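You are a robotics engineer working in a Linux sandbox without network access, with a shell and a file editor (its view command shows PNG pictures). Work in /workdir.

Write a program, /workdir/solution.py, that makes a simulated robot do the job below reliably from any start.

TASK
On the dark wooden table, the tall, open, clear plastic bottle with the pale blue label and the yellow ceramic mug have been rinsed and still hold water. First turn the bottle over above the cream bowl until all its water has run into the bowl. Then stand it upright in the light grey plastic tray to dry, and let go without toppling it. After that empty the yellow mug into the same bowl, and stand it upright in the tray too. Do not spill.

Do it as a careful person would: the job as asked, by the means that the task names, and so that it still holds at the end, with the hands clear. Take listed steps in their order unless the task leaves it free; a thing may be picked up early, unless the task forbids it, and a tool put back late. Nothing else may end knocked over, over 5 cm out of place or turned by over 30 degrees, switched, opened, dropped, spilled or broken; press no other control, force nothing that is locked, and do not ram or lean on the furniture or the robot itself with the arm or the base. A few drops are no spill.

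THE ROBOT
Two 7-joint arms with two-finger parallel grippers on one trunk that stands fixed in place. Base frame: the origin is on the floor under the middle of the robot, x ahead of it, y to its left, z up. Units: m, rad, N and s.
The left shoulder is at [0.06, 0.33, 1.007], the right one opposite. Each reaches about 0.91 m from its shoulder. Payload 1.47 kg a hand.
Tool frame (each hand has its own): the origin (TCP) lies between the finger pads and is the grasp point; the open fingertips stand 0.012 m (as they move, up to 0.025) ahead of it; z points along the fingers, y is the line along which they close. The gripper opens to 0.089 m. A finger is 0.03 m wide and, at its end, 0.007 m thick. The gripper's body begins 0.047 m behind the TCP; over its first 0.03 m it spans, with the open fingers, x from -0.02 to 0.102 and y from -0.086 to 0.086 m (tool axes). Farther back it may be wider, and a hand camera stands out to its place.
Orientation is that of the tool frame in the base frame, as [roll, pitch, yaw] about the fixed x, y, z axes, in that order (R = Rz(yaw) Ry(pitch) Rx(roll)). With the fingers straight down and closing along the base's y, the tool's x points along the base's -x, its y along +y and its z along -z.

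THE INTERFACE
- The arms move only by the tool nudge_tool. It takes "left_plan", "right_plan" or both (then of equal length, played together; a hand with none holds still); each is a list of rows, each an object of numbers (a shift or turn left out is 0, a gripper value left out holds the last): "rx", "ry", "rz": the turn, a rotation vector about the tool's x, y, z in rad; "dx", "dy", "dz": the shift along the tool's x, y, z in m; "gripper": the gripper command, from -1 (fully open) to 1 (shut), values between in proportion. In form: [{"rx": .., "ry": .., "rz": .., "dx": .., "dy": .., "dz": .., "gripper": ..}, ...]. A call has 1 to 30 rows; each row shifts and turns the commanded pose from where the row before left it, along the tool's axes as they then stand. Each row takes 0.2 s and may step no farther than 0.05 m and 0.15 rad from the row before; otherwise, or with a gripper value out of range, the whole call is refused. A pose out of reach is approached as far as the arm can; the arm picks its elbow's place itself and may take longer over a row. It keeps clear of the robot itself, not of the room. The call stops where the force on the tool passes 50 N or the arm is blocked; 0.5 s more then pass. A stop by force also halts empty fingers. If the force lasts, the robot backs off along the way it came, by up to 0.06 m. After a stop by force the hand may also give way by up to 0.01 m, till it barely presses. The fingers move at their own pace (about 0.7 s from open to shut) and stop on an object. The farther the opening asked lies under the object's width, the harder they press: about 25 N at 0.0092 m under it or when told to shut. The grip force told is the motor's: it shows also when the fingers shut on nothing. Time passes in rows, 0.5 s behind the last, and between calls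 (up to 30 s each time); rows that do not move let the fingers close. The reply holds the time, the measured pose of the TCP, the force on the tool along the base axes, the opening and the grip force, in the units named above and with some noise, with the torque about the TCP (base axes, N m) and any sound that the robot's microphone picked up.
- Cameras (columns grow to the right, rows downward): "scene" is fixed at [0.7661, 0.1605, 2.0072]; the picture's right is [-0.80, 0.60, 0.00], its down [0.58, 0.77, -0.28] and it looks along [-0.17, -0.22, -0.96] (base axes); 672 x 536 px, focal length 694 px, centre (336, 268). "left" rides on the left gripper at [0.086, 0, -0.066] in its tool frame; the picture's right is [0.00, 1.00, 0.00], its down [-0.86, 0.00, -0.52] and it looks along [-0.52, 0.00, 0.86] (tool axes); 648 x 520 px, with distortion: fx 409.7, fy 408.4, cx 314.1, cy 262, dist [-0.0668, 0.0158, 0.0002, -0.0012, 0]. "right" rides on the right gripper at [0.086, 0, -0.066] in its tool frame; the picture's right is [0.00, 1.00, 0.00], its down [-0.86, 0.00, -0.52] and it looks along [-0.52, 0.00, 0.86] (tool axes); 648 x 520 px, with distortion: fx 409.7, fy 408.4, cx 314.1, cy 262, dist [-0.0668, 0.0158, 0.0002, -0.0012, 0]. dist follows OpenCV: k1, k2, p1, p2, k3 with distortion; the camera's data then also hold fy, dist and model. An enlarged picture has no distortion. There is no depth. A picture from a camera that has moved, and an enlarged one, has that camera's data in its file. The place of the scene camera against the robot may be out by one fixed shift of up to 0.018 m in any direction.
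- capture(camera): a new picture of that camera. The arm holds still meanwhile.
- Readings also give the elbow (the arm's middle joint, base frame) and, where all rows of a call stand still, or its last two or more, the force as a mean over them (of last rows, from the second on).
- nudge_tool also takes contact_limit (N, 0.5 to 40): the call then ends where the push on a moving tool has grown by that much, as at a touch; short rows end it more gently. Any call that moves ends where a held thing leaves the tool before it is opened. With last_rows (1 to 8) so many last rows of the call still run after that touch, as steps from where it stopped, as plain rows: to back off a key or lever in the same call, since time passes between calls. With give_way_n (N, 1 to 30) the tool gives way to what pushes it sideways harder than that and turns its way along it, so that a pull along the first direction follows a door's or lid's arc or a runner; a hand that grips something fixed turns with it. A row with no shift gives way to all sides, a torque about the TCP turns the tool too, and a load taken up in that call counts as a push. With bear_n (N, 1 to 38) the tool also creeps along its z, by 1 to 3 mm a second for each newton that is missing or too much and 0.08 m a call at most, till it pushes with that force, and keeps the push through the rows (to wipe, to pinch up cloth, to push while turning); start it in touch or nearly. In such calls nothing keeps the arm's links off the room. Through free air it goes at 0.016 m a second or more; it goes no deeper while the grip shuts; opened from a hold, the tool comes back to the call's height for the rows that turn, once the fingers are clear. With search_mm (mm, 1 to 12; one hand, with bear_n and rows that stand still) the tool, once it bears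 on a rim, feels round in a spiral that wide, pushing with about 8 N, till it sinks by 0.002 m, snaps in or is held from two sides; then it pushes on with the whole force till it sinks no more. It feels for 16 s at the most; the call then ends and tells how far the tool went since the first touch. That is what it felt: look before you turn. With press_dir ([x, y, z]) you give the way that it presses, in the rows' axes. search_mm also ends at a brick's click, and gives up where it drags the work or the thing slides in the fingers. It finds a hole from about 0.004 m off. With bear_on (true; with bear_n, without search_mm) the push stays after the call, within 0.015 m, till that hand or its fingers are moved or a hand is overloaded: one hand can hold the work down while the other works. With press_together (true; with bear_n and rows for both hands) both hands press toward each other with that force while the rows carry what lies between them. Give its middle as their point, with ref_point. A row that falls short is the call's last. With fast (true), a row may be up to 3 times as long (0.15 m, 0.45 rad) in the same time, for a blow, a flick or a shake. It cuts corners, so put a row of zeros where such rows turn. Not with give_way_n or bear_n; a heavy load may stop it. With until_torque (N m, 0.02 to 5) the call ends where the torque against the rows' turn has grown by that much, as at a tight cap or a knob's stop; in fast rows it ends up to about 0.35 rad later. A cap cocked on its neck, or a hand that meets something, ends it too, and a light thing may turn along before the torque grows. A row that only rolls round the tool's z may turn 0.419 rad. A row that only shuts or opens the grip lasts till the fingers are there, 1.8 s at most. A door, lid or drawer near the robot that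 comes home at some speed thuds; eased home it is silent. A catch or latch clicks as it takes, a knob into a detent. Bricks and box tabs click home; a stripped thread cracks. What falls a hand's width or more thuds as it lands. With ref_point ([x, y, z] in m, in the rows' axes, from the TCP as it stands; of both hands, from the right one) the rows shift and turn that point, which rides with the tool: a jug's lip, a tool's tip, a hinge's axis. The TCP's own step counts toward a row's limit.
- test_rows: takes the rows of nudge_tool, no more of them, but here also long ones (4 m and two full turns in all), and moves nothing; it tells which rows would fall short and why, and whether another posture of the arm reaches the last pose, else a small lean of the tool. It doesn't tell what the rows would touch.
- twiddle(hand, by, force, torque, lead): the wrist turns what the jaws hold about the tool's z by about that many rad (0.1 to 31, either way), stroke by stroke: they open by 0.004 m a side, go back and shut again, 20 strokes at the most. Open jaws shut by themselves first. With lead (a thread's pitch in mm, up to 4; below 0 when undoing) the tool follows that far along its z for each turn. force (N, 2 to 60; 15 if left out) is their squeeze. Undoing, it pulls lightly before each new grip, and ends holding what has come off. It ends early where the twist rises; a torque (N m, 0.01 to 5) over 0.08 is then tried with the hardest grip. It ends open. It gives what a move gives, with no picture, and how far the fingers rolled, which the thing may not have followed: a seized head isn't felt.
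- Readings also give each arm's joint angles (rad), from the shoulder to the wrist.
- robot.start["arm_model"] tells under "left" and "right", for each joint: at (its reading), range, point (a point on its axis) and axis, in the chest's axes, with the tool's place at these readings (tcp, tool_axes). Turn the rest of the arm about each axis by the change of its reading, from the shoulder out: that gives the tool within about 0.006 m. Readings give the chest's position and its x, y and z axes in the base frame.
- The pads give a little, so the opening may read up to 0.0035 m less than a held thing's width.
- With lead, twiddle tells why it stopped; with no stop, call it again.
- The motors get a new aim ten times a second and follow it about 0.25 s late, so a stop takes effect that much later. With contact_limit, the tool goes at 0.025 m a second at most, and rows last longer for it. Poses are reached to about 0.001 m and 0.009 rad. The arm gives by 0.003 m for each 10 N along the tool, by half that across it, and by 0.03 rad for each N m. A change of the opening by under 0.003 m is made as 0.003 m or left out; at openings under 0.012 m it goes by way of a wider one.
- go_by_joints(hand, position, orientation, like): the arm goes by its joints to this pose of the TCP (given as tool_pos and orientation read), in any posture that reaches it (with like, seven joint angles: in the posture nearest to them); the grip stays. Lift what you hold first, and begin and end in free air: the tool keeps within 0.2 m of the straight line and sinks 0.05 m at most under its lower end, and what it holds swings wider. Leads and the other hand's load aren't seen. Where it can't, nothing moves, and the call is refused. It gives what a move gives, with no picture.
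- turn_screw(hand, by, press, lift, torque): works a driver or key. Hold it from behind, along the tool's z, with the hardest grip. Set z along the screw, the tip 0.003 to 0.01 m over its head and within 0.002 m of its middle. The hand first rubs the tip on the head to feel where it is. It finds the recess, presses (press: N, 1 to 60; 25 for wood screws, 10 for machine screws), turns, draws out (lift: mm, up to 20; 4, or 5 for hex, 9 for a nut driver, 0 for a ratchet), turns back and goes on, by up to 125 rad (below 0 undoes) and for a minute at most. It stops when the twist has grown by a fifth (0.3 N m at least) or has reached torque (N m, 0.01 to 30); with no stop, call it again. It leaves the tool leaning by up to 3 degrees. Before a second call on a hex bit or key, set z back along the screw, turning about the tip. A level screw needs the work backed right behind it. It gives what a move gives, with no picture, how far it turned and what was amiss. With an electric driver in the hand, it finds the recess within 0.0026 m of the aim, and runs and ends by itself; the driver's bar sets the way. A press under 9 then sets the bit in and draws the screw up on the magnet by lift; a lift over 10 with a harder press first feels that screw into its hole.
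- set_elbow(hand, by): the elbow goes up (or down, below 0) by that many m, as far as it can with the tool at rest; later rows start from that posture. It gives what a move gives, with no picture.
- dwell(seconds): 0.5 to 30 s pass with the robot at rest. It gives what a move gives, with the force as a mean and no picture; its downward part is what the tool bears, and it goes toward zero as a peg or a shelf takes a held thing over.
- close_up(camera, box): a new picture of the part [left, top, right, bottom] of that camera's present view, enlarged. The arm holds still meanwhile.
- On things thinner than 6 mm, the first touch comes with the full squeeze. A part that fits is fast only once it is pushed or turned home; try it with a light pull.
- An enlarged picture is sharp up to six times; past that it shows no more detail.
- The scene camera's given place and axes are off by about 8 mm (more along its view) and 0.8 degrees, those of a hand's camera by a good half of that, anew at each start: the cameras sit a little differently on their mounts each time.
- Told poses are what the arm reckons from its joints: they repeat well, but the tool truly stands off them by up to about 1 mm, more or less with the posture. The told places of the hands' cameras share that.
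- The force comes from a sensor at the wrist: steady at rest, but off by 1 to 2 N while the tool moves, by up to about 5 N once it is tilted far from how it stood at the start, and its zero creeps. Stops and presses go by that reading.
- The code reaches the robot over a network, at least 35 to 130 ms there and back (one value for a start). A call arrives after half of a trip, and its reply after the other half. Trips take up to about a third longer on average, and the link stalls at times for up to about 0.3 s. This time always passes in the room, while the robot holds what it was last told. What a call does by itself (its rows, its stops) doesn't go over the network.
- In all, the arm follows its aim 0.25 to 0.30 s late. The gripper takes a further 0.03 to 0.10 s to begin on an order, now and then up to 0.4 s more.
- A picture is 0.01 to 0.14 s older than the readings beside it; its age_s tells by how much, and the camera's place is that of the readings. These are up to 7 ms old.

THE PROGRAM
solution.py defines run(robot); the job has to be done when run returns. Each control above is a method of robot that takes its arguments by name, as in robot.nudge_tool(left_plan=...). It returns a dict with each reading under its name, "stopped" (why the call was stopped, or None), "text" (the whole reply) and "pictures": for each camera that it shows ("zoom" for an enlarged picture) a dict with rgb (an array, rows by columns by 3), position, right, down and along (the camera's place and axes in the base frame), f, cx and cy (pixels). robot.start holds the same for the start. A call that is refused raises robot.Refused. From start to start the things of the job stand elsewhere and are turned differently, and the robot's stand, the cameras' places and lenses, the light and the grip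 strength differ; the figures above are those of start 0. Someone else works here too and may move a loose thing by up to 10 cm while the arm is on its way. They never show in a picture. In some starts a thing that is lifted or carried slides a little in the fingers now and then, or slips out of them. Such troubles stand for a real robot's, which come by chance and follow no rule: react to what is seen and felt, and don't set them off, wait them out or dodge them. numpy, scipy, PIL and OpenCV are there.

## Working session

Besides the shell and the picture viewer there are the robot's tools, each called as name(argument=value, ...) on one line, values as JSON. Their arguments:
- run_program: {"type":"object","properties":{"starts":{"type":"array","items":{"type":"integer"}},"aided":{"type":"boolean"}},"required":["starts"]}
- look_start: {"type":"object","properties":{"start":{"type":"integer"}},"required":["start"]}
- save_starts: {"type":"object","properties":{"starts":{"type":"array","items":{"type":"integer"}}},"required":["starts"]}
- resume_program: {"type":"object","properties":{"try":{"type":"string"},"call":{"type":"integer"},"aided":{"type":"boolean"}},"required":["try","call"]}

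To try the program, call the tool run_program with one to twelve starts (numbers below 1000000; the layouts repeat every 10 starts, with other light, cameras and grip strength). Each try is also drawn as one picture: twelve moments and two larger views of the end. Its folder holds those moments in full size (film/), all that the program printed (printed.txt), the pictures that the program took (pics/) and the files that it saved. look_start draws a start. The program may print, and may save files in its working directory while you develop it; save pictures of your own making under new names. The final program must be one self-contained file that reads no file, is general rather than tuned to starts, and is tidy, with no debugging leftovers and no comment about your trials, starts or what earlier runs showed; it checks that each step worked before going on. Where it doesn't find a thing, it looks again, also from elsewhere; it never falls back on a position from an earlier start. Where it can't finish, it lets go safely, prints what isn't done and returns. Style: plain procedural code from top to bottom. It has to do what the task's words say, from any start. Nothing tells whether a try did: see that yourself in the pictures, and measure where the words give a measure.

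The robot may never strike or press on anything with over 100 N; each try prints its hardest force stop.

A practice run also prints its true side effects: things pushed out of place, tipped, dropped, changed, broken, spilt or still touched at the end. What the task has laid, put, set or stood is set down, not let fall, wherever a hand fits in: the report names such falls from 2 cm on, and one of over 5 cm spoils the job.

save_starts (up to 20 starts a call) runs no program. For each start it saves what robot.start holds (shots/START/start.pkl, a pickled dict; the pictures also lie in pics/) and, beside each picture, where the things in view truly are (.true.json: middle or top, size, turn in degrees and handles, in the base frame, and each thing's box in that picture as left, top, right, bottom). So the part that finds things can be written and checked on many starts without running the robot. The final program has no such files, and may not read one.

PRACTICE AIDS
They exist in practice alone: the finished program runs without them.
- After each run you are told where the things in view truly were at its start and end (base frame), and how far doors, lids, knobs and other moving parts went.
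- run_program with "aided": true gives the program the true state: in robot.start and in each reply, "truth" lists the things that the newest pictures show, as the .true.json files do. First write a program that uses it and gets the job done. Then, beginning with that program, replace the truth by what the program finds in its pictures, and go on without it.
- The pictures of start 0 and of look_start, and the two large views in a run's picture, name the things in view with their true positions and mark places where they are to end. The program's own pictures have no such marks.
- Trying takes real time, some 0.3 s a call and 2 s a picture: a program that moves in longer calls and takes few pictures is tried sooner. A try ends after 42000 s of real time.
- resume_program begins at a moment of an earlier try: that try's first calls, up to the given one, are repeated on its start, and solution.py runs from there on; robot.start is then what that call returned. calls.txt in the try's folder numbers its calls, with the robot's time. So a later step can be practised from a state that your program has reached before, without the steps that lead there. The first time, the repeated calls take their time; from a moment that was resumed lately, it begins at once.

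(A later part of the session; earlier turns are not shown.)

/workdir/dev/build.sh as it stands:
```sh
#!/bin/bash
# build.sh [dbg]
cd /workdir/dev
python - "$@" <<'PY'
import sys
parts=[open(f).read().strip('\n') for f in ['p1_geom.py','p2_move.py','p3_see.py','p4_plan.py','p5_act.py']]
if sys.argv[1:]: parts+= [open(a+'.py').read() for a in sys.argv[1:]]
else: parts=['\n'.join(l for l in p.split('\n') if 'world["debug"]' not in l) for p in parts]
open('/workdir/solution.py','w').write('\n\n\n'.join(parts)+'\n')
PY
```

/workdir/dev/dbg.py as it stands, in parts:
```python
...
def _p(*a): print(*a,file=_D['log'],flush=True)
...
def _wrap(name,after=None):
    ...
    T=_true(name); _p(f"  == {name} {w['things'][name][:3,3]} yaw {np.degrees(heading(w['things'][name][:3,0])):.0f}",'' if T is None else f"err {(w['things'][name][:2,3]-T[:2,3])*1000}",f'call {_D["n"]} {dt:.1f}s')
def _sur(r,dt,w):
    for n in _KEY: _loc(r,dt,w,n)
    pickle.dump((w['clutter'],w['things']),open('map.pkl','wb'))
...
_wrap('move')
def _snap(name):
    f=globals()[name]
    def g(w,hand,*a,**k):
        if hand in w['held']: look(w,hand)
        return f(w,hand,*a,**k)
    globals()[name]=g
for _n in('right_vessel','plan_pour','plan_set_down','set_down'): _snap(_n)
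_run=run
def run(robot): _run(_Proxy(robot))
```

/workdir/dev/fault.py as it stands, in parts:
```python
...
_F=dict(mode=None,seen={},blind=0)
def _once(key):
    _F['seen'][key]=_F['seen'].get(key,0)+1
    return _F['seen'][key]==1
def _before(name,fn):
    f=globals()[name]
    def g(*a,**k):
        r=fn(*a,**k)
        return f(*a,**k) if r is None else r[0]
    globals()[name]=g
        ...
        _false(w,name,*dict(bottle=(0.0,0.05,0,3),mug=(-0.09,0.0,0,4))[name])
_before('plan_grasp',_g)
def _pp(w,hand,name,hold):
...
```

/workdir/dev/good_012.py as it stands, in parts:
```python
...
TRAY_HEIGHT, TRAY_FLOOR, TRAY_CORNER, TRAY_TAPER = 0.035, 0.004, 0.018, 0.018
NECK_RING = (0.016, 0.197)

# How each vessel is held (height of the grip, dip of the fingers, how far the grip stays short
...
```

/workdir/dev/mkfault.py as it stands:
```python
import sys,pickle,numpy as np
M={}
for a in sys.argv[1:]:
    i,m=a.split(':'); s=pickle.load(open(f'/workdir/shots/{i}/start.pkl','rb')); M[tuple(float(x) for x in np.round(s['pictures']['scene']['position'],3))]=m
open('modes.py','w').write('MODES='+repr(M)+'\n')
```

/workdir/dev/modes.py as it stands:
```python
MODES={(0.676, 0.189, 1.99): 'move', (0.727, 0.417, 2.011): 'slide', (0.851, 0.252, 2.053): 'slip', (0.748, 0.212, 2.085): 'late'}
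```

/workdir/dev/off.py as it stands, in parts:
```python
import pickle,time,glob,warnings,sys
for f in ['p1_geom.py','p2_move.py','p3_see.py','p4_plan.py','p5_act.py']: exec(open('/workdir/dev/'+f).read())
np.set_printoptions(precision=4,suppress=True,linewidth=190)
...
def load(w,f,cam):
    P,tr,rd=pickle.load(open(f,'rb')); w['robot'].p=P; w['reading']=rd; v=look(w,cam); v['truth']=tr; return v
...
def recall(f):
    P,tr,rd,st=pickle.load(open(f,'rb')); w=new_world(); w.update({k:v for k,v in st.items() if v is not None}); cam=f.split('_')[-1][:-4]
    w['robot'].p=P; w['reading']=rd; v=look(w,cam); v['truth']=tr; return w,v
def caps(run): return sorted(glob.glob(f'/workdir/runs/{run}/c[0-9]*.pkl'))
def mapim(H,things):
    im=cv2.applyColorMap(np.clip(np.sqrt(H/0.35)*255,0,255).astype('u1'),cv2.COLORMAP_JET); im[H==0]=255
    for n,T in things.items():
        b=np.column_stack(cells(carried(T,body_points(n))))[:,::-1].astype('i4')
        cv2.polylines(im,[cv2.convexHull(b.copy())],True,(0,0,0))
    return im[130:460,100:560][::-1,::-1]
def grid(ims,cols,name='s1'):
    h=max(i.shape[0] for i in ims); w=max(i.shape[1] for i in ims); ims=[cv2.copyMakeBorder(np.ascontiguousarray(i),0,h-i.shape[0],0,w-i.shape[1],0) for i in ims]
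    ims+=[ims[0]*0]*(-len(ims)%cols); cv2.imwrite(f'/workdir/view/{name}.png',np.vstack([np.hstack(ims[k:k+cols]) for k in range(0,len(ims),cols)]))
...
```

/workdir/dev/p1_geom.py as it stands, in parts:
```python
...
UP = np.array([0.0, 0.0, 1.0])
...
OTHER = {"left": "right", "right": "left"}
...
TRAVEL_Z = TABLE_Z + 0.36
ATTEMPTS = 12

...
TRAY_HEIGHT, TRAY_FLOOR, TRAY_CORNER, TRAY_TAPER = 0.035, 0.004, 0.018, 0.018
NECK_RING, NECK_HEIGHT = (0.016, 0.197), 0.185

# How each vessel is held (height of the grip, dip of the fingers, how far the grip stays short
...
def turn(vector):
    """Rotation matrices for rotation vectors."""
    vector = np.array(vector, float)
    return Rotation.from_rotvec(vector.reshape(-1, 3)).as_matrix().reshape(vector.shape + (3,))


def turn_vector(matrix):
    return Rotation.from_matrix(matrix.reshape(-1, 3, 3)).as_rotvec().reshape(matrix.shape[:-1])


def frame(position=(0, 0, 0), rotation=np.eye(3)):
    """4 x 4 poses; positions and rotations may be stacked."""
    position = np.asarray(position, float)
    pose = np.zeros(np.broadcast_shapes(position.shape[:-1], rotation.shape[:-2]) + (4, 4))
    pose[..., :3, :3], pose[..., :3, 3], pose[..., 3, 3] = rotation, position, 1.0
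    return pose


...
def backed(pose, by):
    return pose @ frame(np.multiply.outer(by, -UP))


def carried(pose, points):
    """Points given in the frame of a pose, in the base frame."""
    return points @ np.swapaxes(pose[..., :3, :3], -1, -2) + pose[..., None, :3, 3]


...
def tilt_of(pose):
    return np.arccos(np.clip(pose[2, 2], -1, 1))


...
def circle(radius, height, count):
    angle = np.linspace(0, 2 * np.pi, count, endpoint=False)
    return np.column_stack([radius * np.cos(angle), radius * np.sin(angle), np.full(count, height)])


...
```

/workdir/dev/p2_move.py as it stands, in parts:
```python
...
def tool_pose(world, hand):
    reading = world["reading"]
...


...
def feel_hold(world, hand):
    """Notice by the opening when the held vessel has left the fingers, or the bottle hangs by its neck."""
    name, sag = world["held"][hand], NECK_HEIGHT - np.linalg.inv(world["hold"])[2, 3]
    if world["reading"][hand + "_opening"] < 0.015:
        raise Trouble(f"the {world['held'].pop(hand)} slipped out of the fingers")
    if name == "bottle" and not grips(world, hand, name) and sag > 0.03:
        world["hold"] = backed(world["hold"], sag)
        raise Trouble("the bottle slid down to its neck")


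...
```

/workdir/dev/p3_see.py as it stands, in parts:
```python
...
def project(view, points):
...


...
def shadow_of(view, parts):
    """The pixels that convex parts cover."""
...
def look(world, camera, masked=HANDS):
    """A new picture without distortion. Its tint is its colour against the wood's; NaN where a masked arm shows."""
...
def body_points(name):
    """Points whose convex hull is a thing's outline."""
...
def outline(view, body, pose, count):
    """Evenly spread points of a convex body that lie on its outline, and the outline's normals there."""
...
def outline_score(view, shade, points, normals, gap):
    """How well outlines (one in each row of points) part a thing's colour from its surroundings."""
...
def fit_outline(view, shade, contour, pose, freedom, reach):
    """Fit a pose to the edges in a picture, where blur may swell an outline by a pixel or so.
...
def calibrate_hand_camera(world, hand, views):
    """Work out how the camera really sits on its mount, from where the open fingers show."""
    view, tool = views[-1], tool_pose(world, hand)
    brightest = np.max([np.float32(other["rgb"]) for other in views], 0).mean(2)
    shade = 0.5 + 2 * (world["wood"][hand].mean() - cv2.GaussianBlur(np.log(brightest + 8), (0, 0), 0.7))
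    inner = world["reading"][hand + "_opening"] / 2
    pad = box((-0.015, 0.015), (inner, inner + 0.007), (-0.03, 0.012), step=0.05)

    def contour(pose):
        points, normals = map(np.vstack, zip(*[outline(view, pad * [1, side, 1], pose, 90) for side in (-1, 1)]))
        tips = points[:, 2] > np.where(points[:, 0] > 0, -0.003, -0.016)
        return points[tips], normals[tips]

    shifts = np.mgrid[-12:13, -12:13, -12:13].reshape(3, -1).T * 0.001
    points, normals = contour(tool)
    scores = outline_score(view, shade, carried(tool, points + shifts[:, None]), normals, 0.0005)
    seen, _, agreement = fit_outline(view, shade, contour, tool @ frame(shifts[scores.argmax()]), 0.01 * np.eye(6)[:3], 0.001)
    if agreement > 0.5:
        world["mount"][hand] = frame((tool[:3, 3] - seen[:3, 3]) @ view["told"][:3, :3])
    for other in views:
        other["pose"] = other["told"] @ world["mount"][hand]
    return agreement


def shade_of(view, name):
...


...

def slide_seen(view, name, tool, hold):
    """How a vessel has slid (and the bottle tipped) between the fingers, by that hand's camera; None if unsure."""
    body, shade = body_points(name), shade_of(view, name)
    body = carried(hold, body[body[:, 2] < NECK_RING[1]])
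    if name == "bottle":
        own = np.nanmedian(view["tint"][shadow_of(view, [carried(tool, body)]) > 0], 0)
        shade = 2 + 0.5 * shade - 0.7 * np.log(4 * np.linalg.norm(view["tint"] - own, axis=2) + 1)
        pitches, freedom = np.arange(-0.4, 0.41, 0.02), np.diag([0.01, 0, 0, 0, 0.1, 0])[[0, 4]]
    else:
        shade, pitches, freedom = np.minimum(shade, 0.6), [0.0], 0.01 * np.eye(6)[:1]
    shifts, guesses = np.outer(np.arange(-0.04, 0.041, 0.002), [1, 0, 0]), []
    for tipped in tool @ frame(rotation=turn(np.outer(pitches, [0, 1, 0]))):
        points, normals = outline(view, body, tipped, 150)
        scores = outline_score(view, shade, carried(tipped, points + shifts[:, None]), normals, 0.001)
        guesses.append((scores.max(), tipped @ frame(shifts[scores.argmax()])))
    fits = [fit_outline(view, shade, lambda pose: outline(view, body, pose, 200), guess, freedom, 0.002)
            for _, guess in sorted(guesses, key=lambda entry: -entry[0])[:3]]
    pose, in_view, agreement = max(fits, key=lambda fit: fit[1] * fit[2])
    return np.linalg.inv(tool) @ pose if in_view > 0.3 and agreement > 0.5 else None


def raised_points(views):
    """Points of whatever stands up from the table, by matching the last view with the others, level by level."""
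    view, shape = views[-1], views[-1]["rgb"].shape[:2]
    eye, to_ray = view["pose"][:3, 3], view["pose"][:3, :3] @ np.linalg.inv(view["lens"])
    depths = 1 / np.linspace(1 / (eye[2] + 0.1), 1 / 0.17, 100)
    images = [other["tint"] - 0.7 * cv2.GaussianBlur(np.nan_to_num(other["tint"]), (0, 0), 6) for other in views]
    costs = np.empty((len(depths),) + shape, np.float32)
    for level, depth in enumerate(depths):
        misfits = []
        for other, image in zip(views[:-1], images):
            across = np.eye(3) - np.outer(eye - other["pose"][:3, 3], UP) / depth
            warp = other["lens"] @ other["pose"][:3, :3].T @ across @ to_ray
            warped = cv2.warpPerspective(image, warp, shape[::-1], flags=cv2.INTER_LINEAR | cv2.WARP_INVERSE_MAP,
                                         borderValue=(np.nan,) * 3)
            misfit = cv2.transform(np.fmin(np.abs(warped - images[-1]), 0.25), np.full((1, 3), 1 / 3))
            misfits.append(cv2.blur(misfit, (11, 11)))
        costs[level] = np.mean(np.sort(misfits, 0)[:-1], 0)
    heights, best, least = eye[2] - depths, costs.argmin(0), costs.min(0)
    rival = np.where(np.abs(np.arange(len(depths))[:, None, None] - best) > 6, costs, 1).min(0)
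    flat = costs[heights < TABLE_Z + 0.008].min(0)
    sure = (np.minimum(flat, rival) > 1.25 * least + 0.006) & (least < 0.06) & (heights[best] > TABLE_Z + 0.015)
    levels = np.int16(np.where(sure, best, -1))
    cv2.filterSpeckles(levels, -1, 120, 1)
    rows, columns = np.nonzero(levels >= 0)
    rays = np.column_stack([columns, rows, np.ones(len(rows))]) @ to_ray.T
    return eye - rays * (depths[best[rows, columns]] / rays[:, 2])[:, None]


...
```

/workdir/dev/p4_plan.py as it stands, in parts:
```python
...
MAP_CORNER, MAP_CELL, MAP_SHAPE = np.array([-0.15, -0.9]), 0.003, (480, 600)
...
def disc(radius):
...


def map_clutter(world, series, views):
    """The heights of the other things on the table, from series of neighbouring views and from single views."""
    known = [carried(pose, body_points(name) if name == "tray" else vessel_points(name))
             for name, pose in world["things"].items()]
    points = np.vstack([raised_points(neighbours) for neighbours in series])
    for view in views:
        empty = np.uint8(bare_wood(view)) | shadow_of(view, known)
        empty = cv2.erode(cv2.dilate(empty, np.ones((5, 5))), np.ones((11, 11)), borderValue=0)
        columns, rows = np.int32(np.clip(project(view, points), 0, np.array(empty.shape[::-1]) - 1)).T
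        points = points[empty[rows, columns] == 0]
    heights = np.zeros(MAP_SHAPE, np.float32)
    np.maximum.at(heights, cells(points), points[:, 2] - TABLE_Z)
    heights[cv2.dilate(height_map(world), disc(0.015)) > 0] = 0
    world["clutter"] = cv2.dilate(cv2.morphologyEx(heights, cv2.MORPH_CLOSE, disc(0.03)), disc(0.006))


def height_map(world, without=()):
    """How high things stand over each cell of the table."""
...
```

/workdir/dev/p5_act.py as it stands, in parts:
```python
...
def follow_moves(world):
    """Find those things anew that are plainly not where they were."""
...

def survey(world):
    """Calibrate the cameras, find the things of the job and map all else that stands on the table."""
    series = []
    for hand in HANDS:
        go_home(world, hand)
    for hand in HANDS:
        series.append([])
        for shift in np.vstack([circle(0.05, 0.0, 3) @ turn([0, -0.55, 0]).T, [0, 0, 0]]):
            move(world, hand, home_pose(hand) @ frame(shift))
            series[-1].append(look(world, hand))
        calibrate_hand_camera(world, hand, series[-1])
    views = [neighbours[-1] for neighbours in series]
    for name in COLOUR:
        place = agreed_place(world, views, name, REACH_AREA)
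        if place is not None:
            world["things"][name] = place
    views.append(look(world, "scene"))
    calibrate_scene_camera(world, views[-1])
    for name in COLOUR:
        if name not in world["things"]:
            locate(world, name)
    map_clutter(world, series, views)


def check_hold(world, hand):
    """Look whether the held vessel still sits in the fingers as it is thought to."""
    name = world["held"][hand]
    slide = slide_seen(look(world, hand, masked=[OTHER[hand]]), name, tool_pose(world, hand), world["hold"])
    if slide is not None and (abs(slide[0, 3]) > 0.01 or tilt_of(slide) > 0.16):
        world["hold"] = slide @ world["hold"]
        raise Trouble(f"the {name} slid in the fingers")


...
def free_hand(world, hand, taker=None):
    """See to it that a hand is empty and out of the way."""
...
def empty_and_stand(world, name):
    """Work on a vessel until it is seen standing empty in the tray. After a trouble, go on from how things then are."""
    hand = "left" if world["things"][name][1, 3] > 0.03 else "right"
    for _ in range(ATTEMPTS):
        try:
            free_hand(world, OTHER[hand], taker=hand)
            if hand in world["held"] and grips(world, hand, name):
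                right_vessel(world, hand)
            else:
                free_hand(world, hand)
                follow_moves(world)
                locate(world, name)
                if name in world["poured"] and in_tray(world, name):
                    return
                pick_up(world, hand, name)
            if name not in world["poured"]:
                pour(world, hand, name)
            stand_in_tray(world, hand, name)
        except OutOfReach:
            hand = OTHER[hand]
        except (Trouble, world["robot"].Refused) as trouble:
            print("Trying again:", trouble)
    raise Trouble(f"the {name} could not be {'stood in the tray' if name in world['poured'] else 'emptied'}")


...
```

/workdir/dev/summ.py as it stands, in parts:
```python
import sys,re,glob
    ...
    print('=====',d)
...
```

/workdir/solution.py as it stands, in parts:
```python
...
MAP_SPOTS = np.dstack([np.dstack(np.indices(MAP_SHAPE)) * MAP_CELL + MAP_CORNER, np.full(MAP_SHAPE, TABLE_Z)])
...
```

View /workdir/runs/014_start4/film.png

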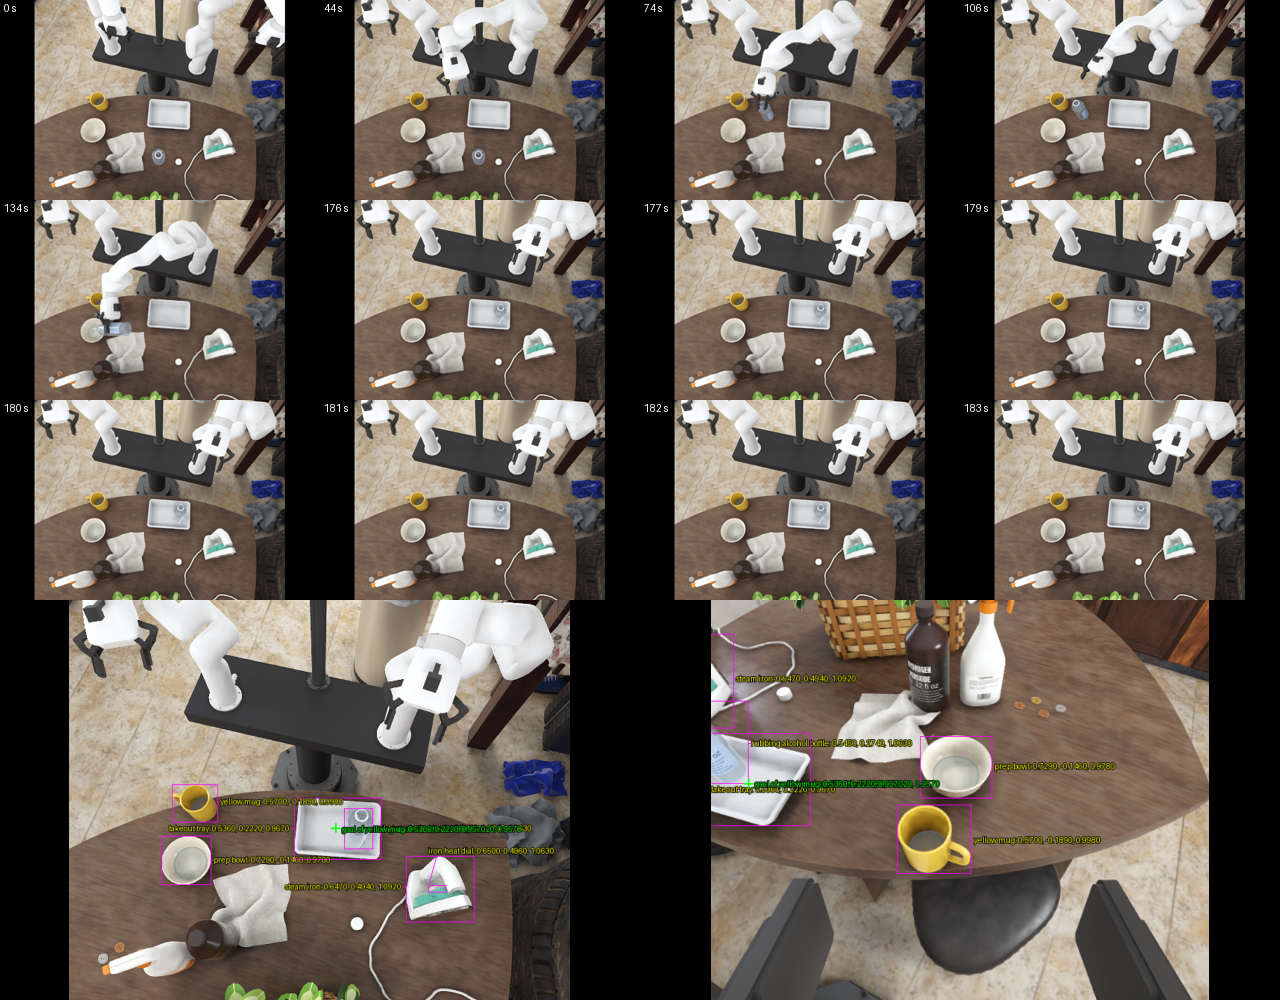

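```bash
cd /workdir/dev; grep -n "== \|sight mug" ../runs/014_start4/log.txt | head -20; cat > t34.py <<'EOF'
from off import *
H,things=pickle.load(open(f'/workdir/runs/{sys.argv[1]}/map.pkl','rb'))
im=mapim(H,things); im=cv2.resize(im,None,fx=2,fy=2,interpolation=cv2.INTER_NEAREST)
F=caps(sys.argv[1]); ims=[im]+[pickle.load(open(F[k],'rb'))[0]['rgb'][...,::-1] for k in (3,7,8)]
grid(ims,2)
EOF
python t34.py 014_start4
```

```text
21:     sight mug left ['0.19 [ 0.575 -0.168]']
22:     sight mug right ['0.83 [ 0.567 -0.169]', '0.10 [0.944 0.252]']
28:     sight mug scene ['0.89 [ 0.562 -0.162]']
31:  == bottle [0.785 0.227 0.95 ] yaw 0 err [5.254 1.116] call 23 12.0s
32:  == mug [ 0.567 -0.169  0.95 ] yaw -90 err [-2.57   0.474] call 23 12.0s
33:  == bowl [ 0.731 -0.145  0.95 ] yaw 0 err [2.084 0.896] call 23 12.0s
34:  == tray [0.538 0.223 0.95 ] yaw 101 err [1.946 1.145] call 23 12.0s
36:  == bottle [0.785 0.227 0.95 ] yaw 0 err [5.254 1.116] call 25 0.1s
80:  == bottle [ 0.6  -0.03  0.95] yaw -22 err [2. 1.] call 70 0.1s
96:  == bowl [ 0.729 -0.145  0.95 ] yaw 0 err [0.325 1.37 ] call 86 0.1s
130:  == bottle [0.544 0.275 0.954] yaw 38 err [-1.14   1.157] call 123 0.2s
132:     sight mug scene ['0.88 [ 0.571 -0.166]']
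133:  == mug [ 0.567 -0.169  0.95 ] yaw -90 err [-2.57   0.474] call 126 0.1s
136:     sight mug scene ['0.89 [ 0.571 -0.166]']
137:  == mug [ 0.567 -0.169  0.95 ] yaw -90 err [-2.57   0.474] call 128 0.1s
140:     sight mug scene ['0.88 [ 0.571 -0.166]']
141:  == mug [ 0.567 -0.169  0.95 ] yaw -90 err [-2.57   0.474] call 130 0.1s
144:     sight mug scene ['0.87 [ 0.571 -0.166]']
145:  == mug [ 0.567 -0.169  0.95 ] yaw -90 err [-2.57   0.474] call 132 0.1s
148:     sight mug scene ['0.88 [ 0.571 -0.166]']
```

View /workdir/view/s1.png

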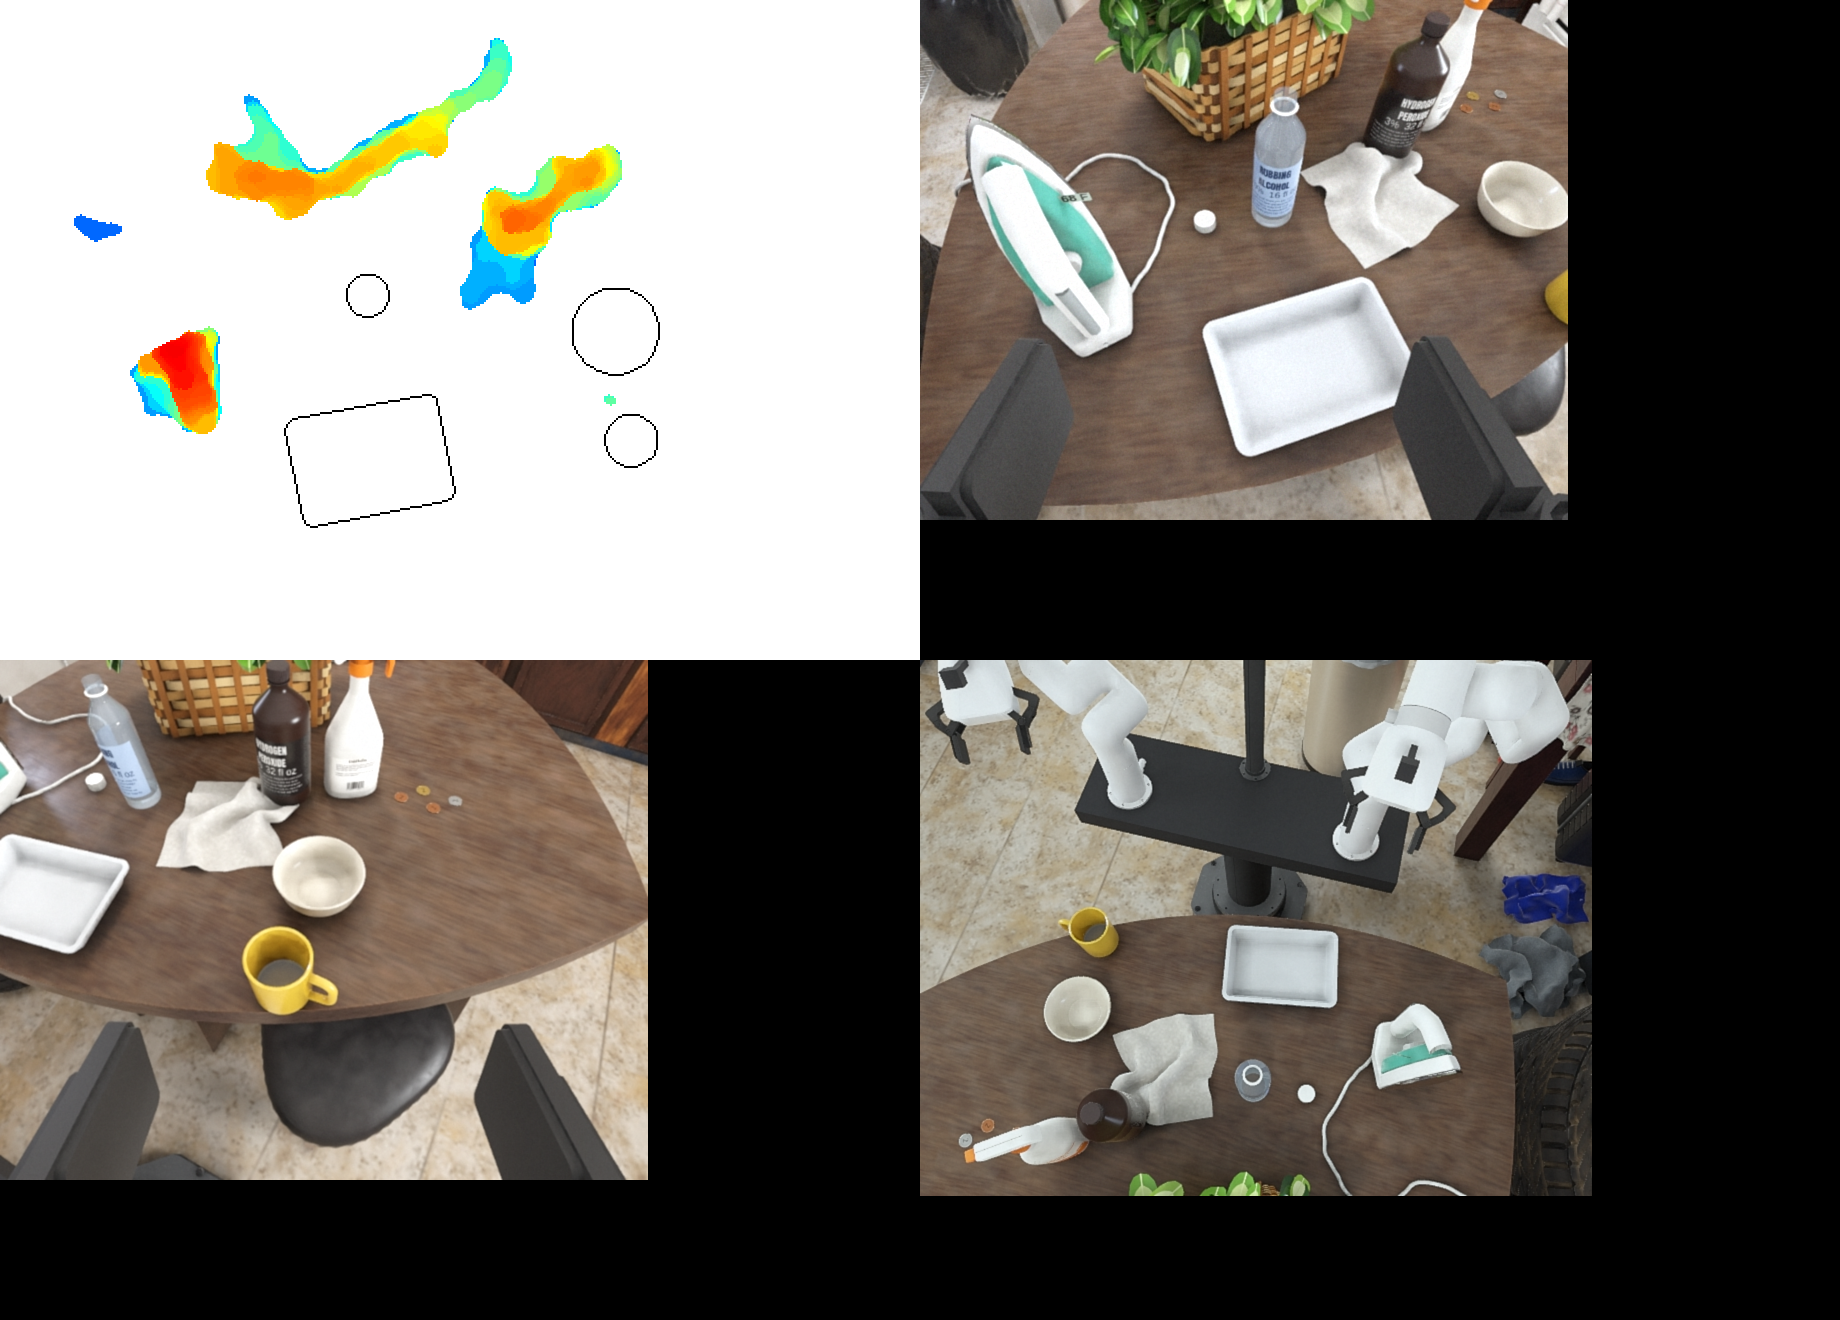

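```bash
cd /workdir/dev && cat > t35.py <<'EOF'
from off import *
for f in sorted(glob.glob('/workdir/runs/01[0-9]_start*/map.pkl')):
    H,things=pickle.load(open(f,'rb')); n,lab,st,cen=cv2.connectedComponentsWithStats(np.uint8(H>0))
    sh=things['mug'][:2,3]-[0.57,-0.1695]; out=[]
    for k in range(1,n):
        p=cen[k][::-1]*MAP_CELL+MAP_CORNER-sh
        if st[k,4]<400 and p[0]<0.95: out.append(f"({p[0]:.2f},{p[1]:.2f} a{st[k,4]} h{H[lab==k].max():.2f})")
    print(f.split('/')[-2],*out)
EOF
python t35.py
```

```text
010_start33 (0.89,0.65 a246 h0.03)
010_start35
011_start34 (0.81,0.14 a130 h0.02)
011_start36
011_start37
011_start39
011_start40
011_start41
011_start42 (0.73,-0.03 a22 h0.03) (0.78,0.29 a22 h0.20)
011_start48 (0.43,0.19 a90 h0.03)
012_start1051 (0.43,0.17 a17 h0.03)
012_start20362
012_start314159
012_start5128 (0.43,0.20 a33 h0.03) (0.69,0.05 a142 h0.02)
012_start57 (0.79,0.32 a199 h0.02)
012_start777
013_start100
013_start1255
013_start203 (0.86,0.54 a203 h0.03)
013_start304 (0.78,0.33 a150 h0.02) (0.89,0.65 a47 h0.02)
013_start405 (0.80,0.14 a129 h0.02)
013_start506 (0.75,0.35 a360 h0.03)
013_start611 (0.43,0.16 a42 h0.04)
013_start722 (0.78,0.34 a57 h0.02)
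013_start833
013_start944
014_start1
014_start2 (0.71,-0.03 a22 h0.04) (0.76,0.31 a35 h0.02)
014_start4 (0.63,-0.14 a24 h0.08) (0.89,0.63 a185 h0.02)
014_start6 (0.79,0.32 a24 h0.02)
```

```bash
cd /workdir/dev && python summ.py ../runs/014_start2 | cut -c1-150 | uniq | head -40; cat > t36.py <<'EOF'
from off import *
ims=[]
for run in sys.argv[1:]:
  for f in caps(run):
    if 'scene' in f: continue
    P,tr,rd,st=pickle.load(open(f,'rb')); cam=f.split('_')[-1][:-4]
    if cam not in st['held']: continue
    n=st['held'][cam]; w,v=recall(f); tool=tool_pose(w,cam); v=look(w,cam,[OTHER[cam]]); S=slide_seen(v,n,tool,w['hold'])
    txt='None' if S is None else f'{S[0,3]*1000:.0f}mm {np.degrees(turn_vector(S[:3,:3])[1]):.0f}deg'
    im=v['rgb'][...,::-1].copy(); b=body_points(n); b=b[b[:,2]<0.19]
    for H,c in ((w['hold'],(0,255,0)),)+(() if S is None else ((S@w['hold'],(255,0,255)),)):
        for u in project(v,carried(tool@H,outline(v,b,tool@H,120)[0])): cv2.circle(im,tuple(int(x) for x in u),3,c,-1)
    im=cv2.resize(im,None,fx=0.42,fy=0.42,interpolation=cv2.INTER_AREA); cv2.putText(im,f.split('/')[-1][:4]+' '+txt,(5,15),0,0.5,(0,0,255),2); ims.append(im)
grid(ims,5)
EOF
python t36.py 014_start2
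```

```text
===== ../runs/014_start2
Trying again: the bottle slid in the fingers
Trying again: the mug touched sooner than it should
Done: the bottle and the mug are emptied into the bowl and stand in the tray.
  !! MODE slide
 38 t58 l   op 0.0886 0.1   inh inhand [-22.346  -1.598   0.742] tilt 0 vs 0
  !! FAULT bottle regripped higher by 0.022
  !! pour ['left', 'bottle'] the bottle slid in the fingers
 44 t64 l   op 0.0595 27.5   in inhand [ 4.447 -0.376  1.442] tilt 6 vs 0
  !! FAULT pitch belief
 65 t101 l  op 0.0595 26.8   in inhand [ 4.584 -0.616 -3.05 ] tilt 6 vs 14
  !! stand_in_tray ['left', 'bottle'] the bottle slid in the fingers
 71 t105 l  op 0.0595 26.9   in inhand [ 2.876 -0.824  0.934] tilt 5 vs 0
  ~~ water bottle True {'bottle': (0.014500000000000008)}
110 t149 r  op 0.0889 0.1   inh inhand [-14.263  -0.583   7.743] tilt 0 vs 0
  !! FAULT mug regripped higher by 0.017
  ~~ water mug True {'bottle': (0.014500000000000008), 'mug': (0.024000000000000014)}
  !! set_down ['right', 'mug'] the mug touched sooner than it should
  !! stand_in_tray ['right', 'mug'] the mug touched sooner than it should
  ~~ water mug True {'bottle': (0.014500000000000008), 'mug': (0.023000000000000013)}
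```

View /workdir/view/s1.png

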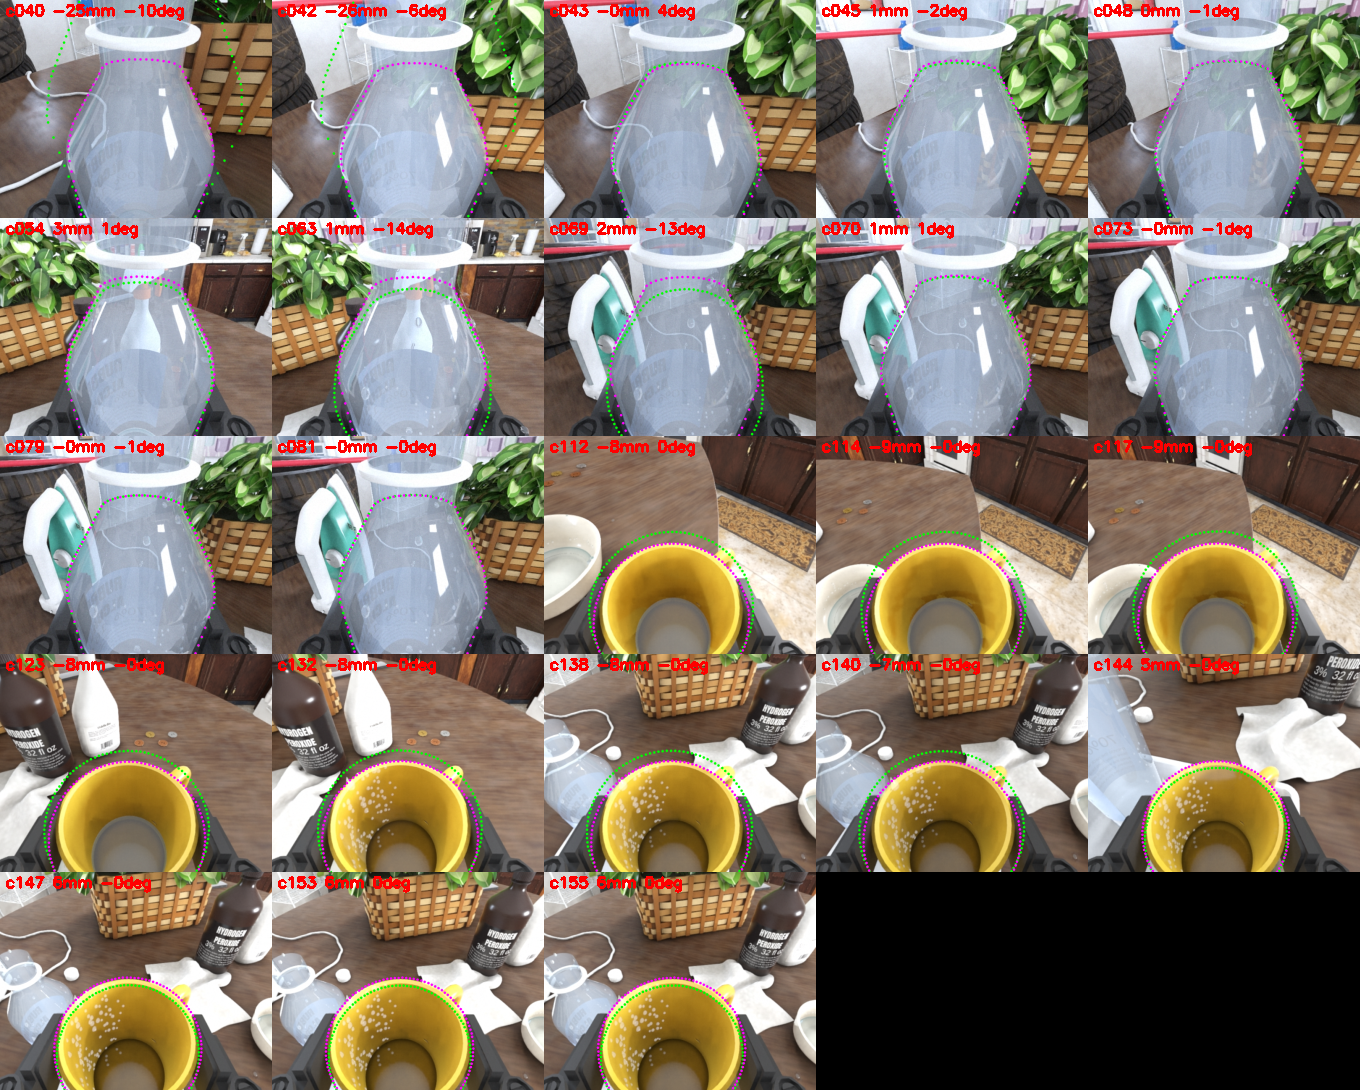

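```bash
cd /workdir/dev && python - <<'EOF'
def sub(f,a,b):
    s=open(f).read(); assert s.count(a)==1,(f,a,s.count(a)); open(f,'w').write(s.replace(a,b))
s=open('p3_see.py').read(); i=s.index('def slide_seen'); j=s.index('def raised_points')
open('p3_see.py','w').write(s[:i]+'''def slide_seen(view, name, tool, hold):
    """How far a vessel has sunk, and the bottle has tipped, between the fingers; by that hand's camera."""
    body, shade, axis = body_points(name), shade_of(view, name), hold[:3, 2]
    body = carried(hold, body[body[:, 2] < NECK_RING[1]])
    freedom = np.array([[*(0.01 * axis), 0, 0, 0], [0, 0, 0, 0, 0.1, 0]])
    if name == "bottle":
        own = np.nanmedian(view["tint"][shadow_of(view, [carried(tool, body)]) > 0], 0)
        shade = 2 + 0.5 * shade - 0.7 * np.log(4 * np.linalg.norm(view["tint"] - own, axis=2) + 1)
        pitches = np.arange(-0.4, 0.41, 0.02)
    else:
        shade, pitches, freedom = np.minimum(shade, 0.6), [0.0], freedom[:1]
    shifts, guesses = np.outer(np.arange(-0.04, 0.041, 0.002), axis), []
    for tipped in tool @ frame(rotation=turn(np.outer(pitches, [0, 1, 0]))):
        points, normals = outline(view, body, tipped, 150)
        scores = outline_score(view, shade, carried(tipped, points + shifts[:, None]), normals, 0.001)
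        guesses.append((scores.max(), tipped @ frame(shifts[scores.argmax()])))
    fits = [fit_outline(view, shade, lambda pose: outline(view, body, pose, 200), guess, freedom, 0.002)
            for _, guess in sorted(guesses, key=lambda entry: -entry[0])[:3]]
    pose, in_view, agreement = max(fits, key=lambda fit: fit[1] * fit[2])
    slide = np.linalg.inv(tool) @ pose if in_view > 0.3 and agreement > 0.5 else np.eye(4)
    return -slide[:3, 3] @ axis, turn_vector(slide[:3, :3])[1]


'''+s[j:])
sub('p5_act.py','''    slide = slide_seen(look(world, hand, masked=[OTHER[hand]]), name, tool_pose(world, hand), world["hold"])
    if slide is not None and (abs(slide[0, 3]) > 0.01 or tilt_of(slide) > 0.16):
        world["hold"] = slide @ world["hold"]
''','''    sag, pitch = slide_seen(look(world, hand, masked=[OTHER[hand]]), name, tool_pose(world, hand), world["hold"])
    pitch = pitch if abs(pitch) > 0.16 else 0.0
    if pitch or abs(sag) > 0.01:
        world["hold"] = frame(rotation=turn([0, pitch, 0])) @ backed(world["hold"], sag)
''')
sub('p1_geom.py','NECK_RING, NECK_HEIGHT = (0.016, 0.197), 0.185\n','NECK_RING = (0.016, 0.197)\n')
sub('p2_move.py','NECK_HEIGHT -','NECK_RING[1] -')
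sub('p1_geom.py','ATTEMPTS = 12','ATTEMPTS = 18')
sub('p4_plan.py','''    world["clutter"] = cv2.dilate(cv2.morphologyEx(heights, cv2.MORPH_CLOSE, disc(0.03)), disc(0.006))
''','''    heights = cv2.dilate(cv2.morphologyEx(heights, cv2.MORPH_CLOSE, disc(0.03)), disc(0.006))
    world["clutter"] = heights * cv2.filterSpeckles(np.uint8(heights > 0), 0, 80, 0)[0]
''')
sub('p4_plan.py','''    heights[cv2.dilate(height_map(world), disc(0.015)) > 0] = 0
''','''    heights[cv2.dilate(height_map(dict(world, clutter=0 * heights)), disc(0.015)) > 0] = 0
''')
sub('p5_act.py','def survey(world):','def survey(world, phase=0.0):')
sub('p5_act.py','np.vstack([circle(0.05, 0.0, 3) @ turn([0, -0.55, 0]).T, [0, 0, 0]])','np.vstack([circle(0.05, 0.0, 3) @ turn(phase * UP) @ turn([0, 0.55, 0]), [0, 0, 0]])')
sub('p5_act.py','''    for _ in range(ATTEMPTS):''','''    for attempt in range(ATTEMPTS):''')
sub('p5_act.py','''                free_hand(world, hand)
                follow_moves(world)
''','''                free_hand(world, hand)
                if attempt % 5 == 4:
                    survey(world, phase=attempt)
                follow_moves(world)
''')
sub('dbg.py','def _sur(r,dt,w):','def _sur(r,dt,w,**k):')
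s=open('dbg.py').read(); i=s.index('def _snap'); j=s.index('_run=run'); open('dbg.py','w').write(s[:i]+"_wrap('slide_seen',lambda r,dt,v,n,*a:_p(f'  ~hold {n} sag {r[0]*1000:.0f} pitch {np.degrees(r[1]):.0f}'))\n"+s[j:])
EOF
cat > t33.py <<'EOF'
import off
from off import *
import collections
rng=np.random.default_rng(0); R=collections.defaultdict(list)
for run in sorted(glob.glob('/workdir/runs/01[23]_start*'))+['/workdir/runs/014_start2']:
    for f in caps(run.split('/')[-1]):
        if 'scene' in f: continue
        P,tr,rd,st=pickle.load(open(f,'rb')); cam=f.split('_')[-1][:-4]
        if cam not in st['held']: continue
        n=st['held'][cam]; w,v=recall(f); tool=tool_pose(w,cam); v=look(w,cam,[OTHER[cam]])
        if '014' in run:
            s,p=slide_seen(v,n,tool,w['hold']); print(f'{s*1000:.0f}/{np.degrees(p):.0f}',end=' '); continue
        for mode in (0,1):
            s0,p0=mode*rng.uniform(-.025,.025),mode*rng.uniform(-.3,.3)*(n=='bottle')
            s,p=slide_seen(v,n,tool,frame(rotation=turn([0,p0,0]))@backed(w['hold'],s0))
            if s==0: R[n,mode,'none'].append((0,0)); continue
            R[n,mode,'ok'].append(((s+s0)*1000,np.degrees(p+p0)))
np.set_printoptions(precision=1); print()
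for n in sorted(R):
    a=np.array(R[n]); print(n,len(a),*[f'{k}{np.percentile(a[:,i],[0,2,10,50,90,98,100])}' for i,k in enumerate(['sag','pitch'])])
EOF
python t33.py; python -c "
import cv2,numpy as np
a=np.zeros((50,50),'u1'); a[3:6,3:6]=1; a[20:40,20:40]=1; r=cv2.filterSpeckles(a,0,80,0)[0]; print(r.sum(),r.dtype)"
```

```text
25/-5 27/2 0/4 -1/-2 -0/-1 -3/1 -1/-15 -1/-14 -1/1 0/-1 0/-1 0/-0 10/0 10/-0 11/-0 10/-0 10/-0 10/-0 9/-0 -7/-0 -7/-0 -7/0 -7/0 
('bottle', 0, 'none') 4 sag[0. 0. 0. 0. 0. 0. 0.] pitch[0. 0. 0. 0. 0. 0. 0.]
('bottle', 0, 'ok') 88 sag[-0.5  0.1  0.6  2.1  4.3  6.4  6.9] pitch[-7.  -6.  -4.7 -1.6  1.7  4.   7.8]
('bottle', 1, 'none') 3 sag[0. 0. 0. 0. 0. 0. 0.] pitch[0. 0. 0. 0. 0. 0. 0.]
('bottle', 1, 'ok') 89 sag[-1.5 -0.   0.4  2.2  4.9  6.9  7.7] pitch[-6.2 -5.8 -4.4 -1.2  2.   4.4  7.7]
('mug', 0, 'none') 3 sag[0. 0. 0. 0. 0. 0. 0.] pitch[0. 0. 0. 0. 0. 0. 0.]
('mug', 0, 'ok') 62 sag[-6.7 -6.5 -5.7 -3.7 -2.7 -0.8 -0.4] pitch[-0. -0. -0. -0.  0.  0.  0.]
('mug', 1, 'none') 3 sag[0. 0. 0. 0. 0. 0. 0.] pitch[0. 0. 0. 0. 0. 0. 0.]
('mug', 1, 'ok') 62 sag[-6.7 -6.5 -5.7 -3.7 -2.7 -0.8 -0.4] pitch[-0. -0. -0. -0.  0.  0.  0.]
400 uint8
```

```bash
cd /workdir/dev && python - <<'EOF'
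def sub(f,a,b):
    s=open(f).read(); assert s.count(a)==1,(f,a,s.count(a)); open(f,'w').write(s.replace(a,b))
sub('p3_see.py','''        world["mount"][hand] = frame((tool[:3, 3] - seen[:3, 3]) @ view["told"][:3, :3])
    for other in views:
        other["pose"] = other["told"] @ world["mount"][hand]
    return agreement
''','''        world["mount"][hand][:3, 3] += (tool[:3, 3] - seen[:3, 3]) @ view["told"][:3, :3]
    for other in views:
        other["pose"] = other["told"] @ world["mount"][hand]
''')
sub('fault.py','''_before('plan_grasp',_g)''','''    if test and _F['mode']=='blob' and name=='mug' and _once('g'+name):
        w['clutter'][np.linalg.norm(MAP_SPOTS-w['things']['mug'][:3,3],axis=2)<0.07]=0.1; _p('  !! FAULT blob')
_before('plan_grasp',_g)''')
EOF
python mkfault.py 4:slip 7:blob 8:slide 5:slip 3:late 9:move && ./build.sh dbg modes fault && python -c "import ast;ast.parse(open('/workdir/solution.py').read())"
```

```text
(no output)
```

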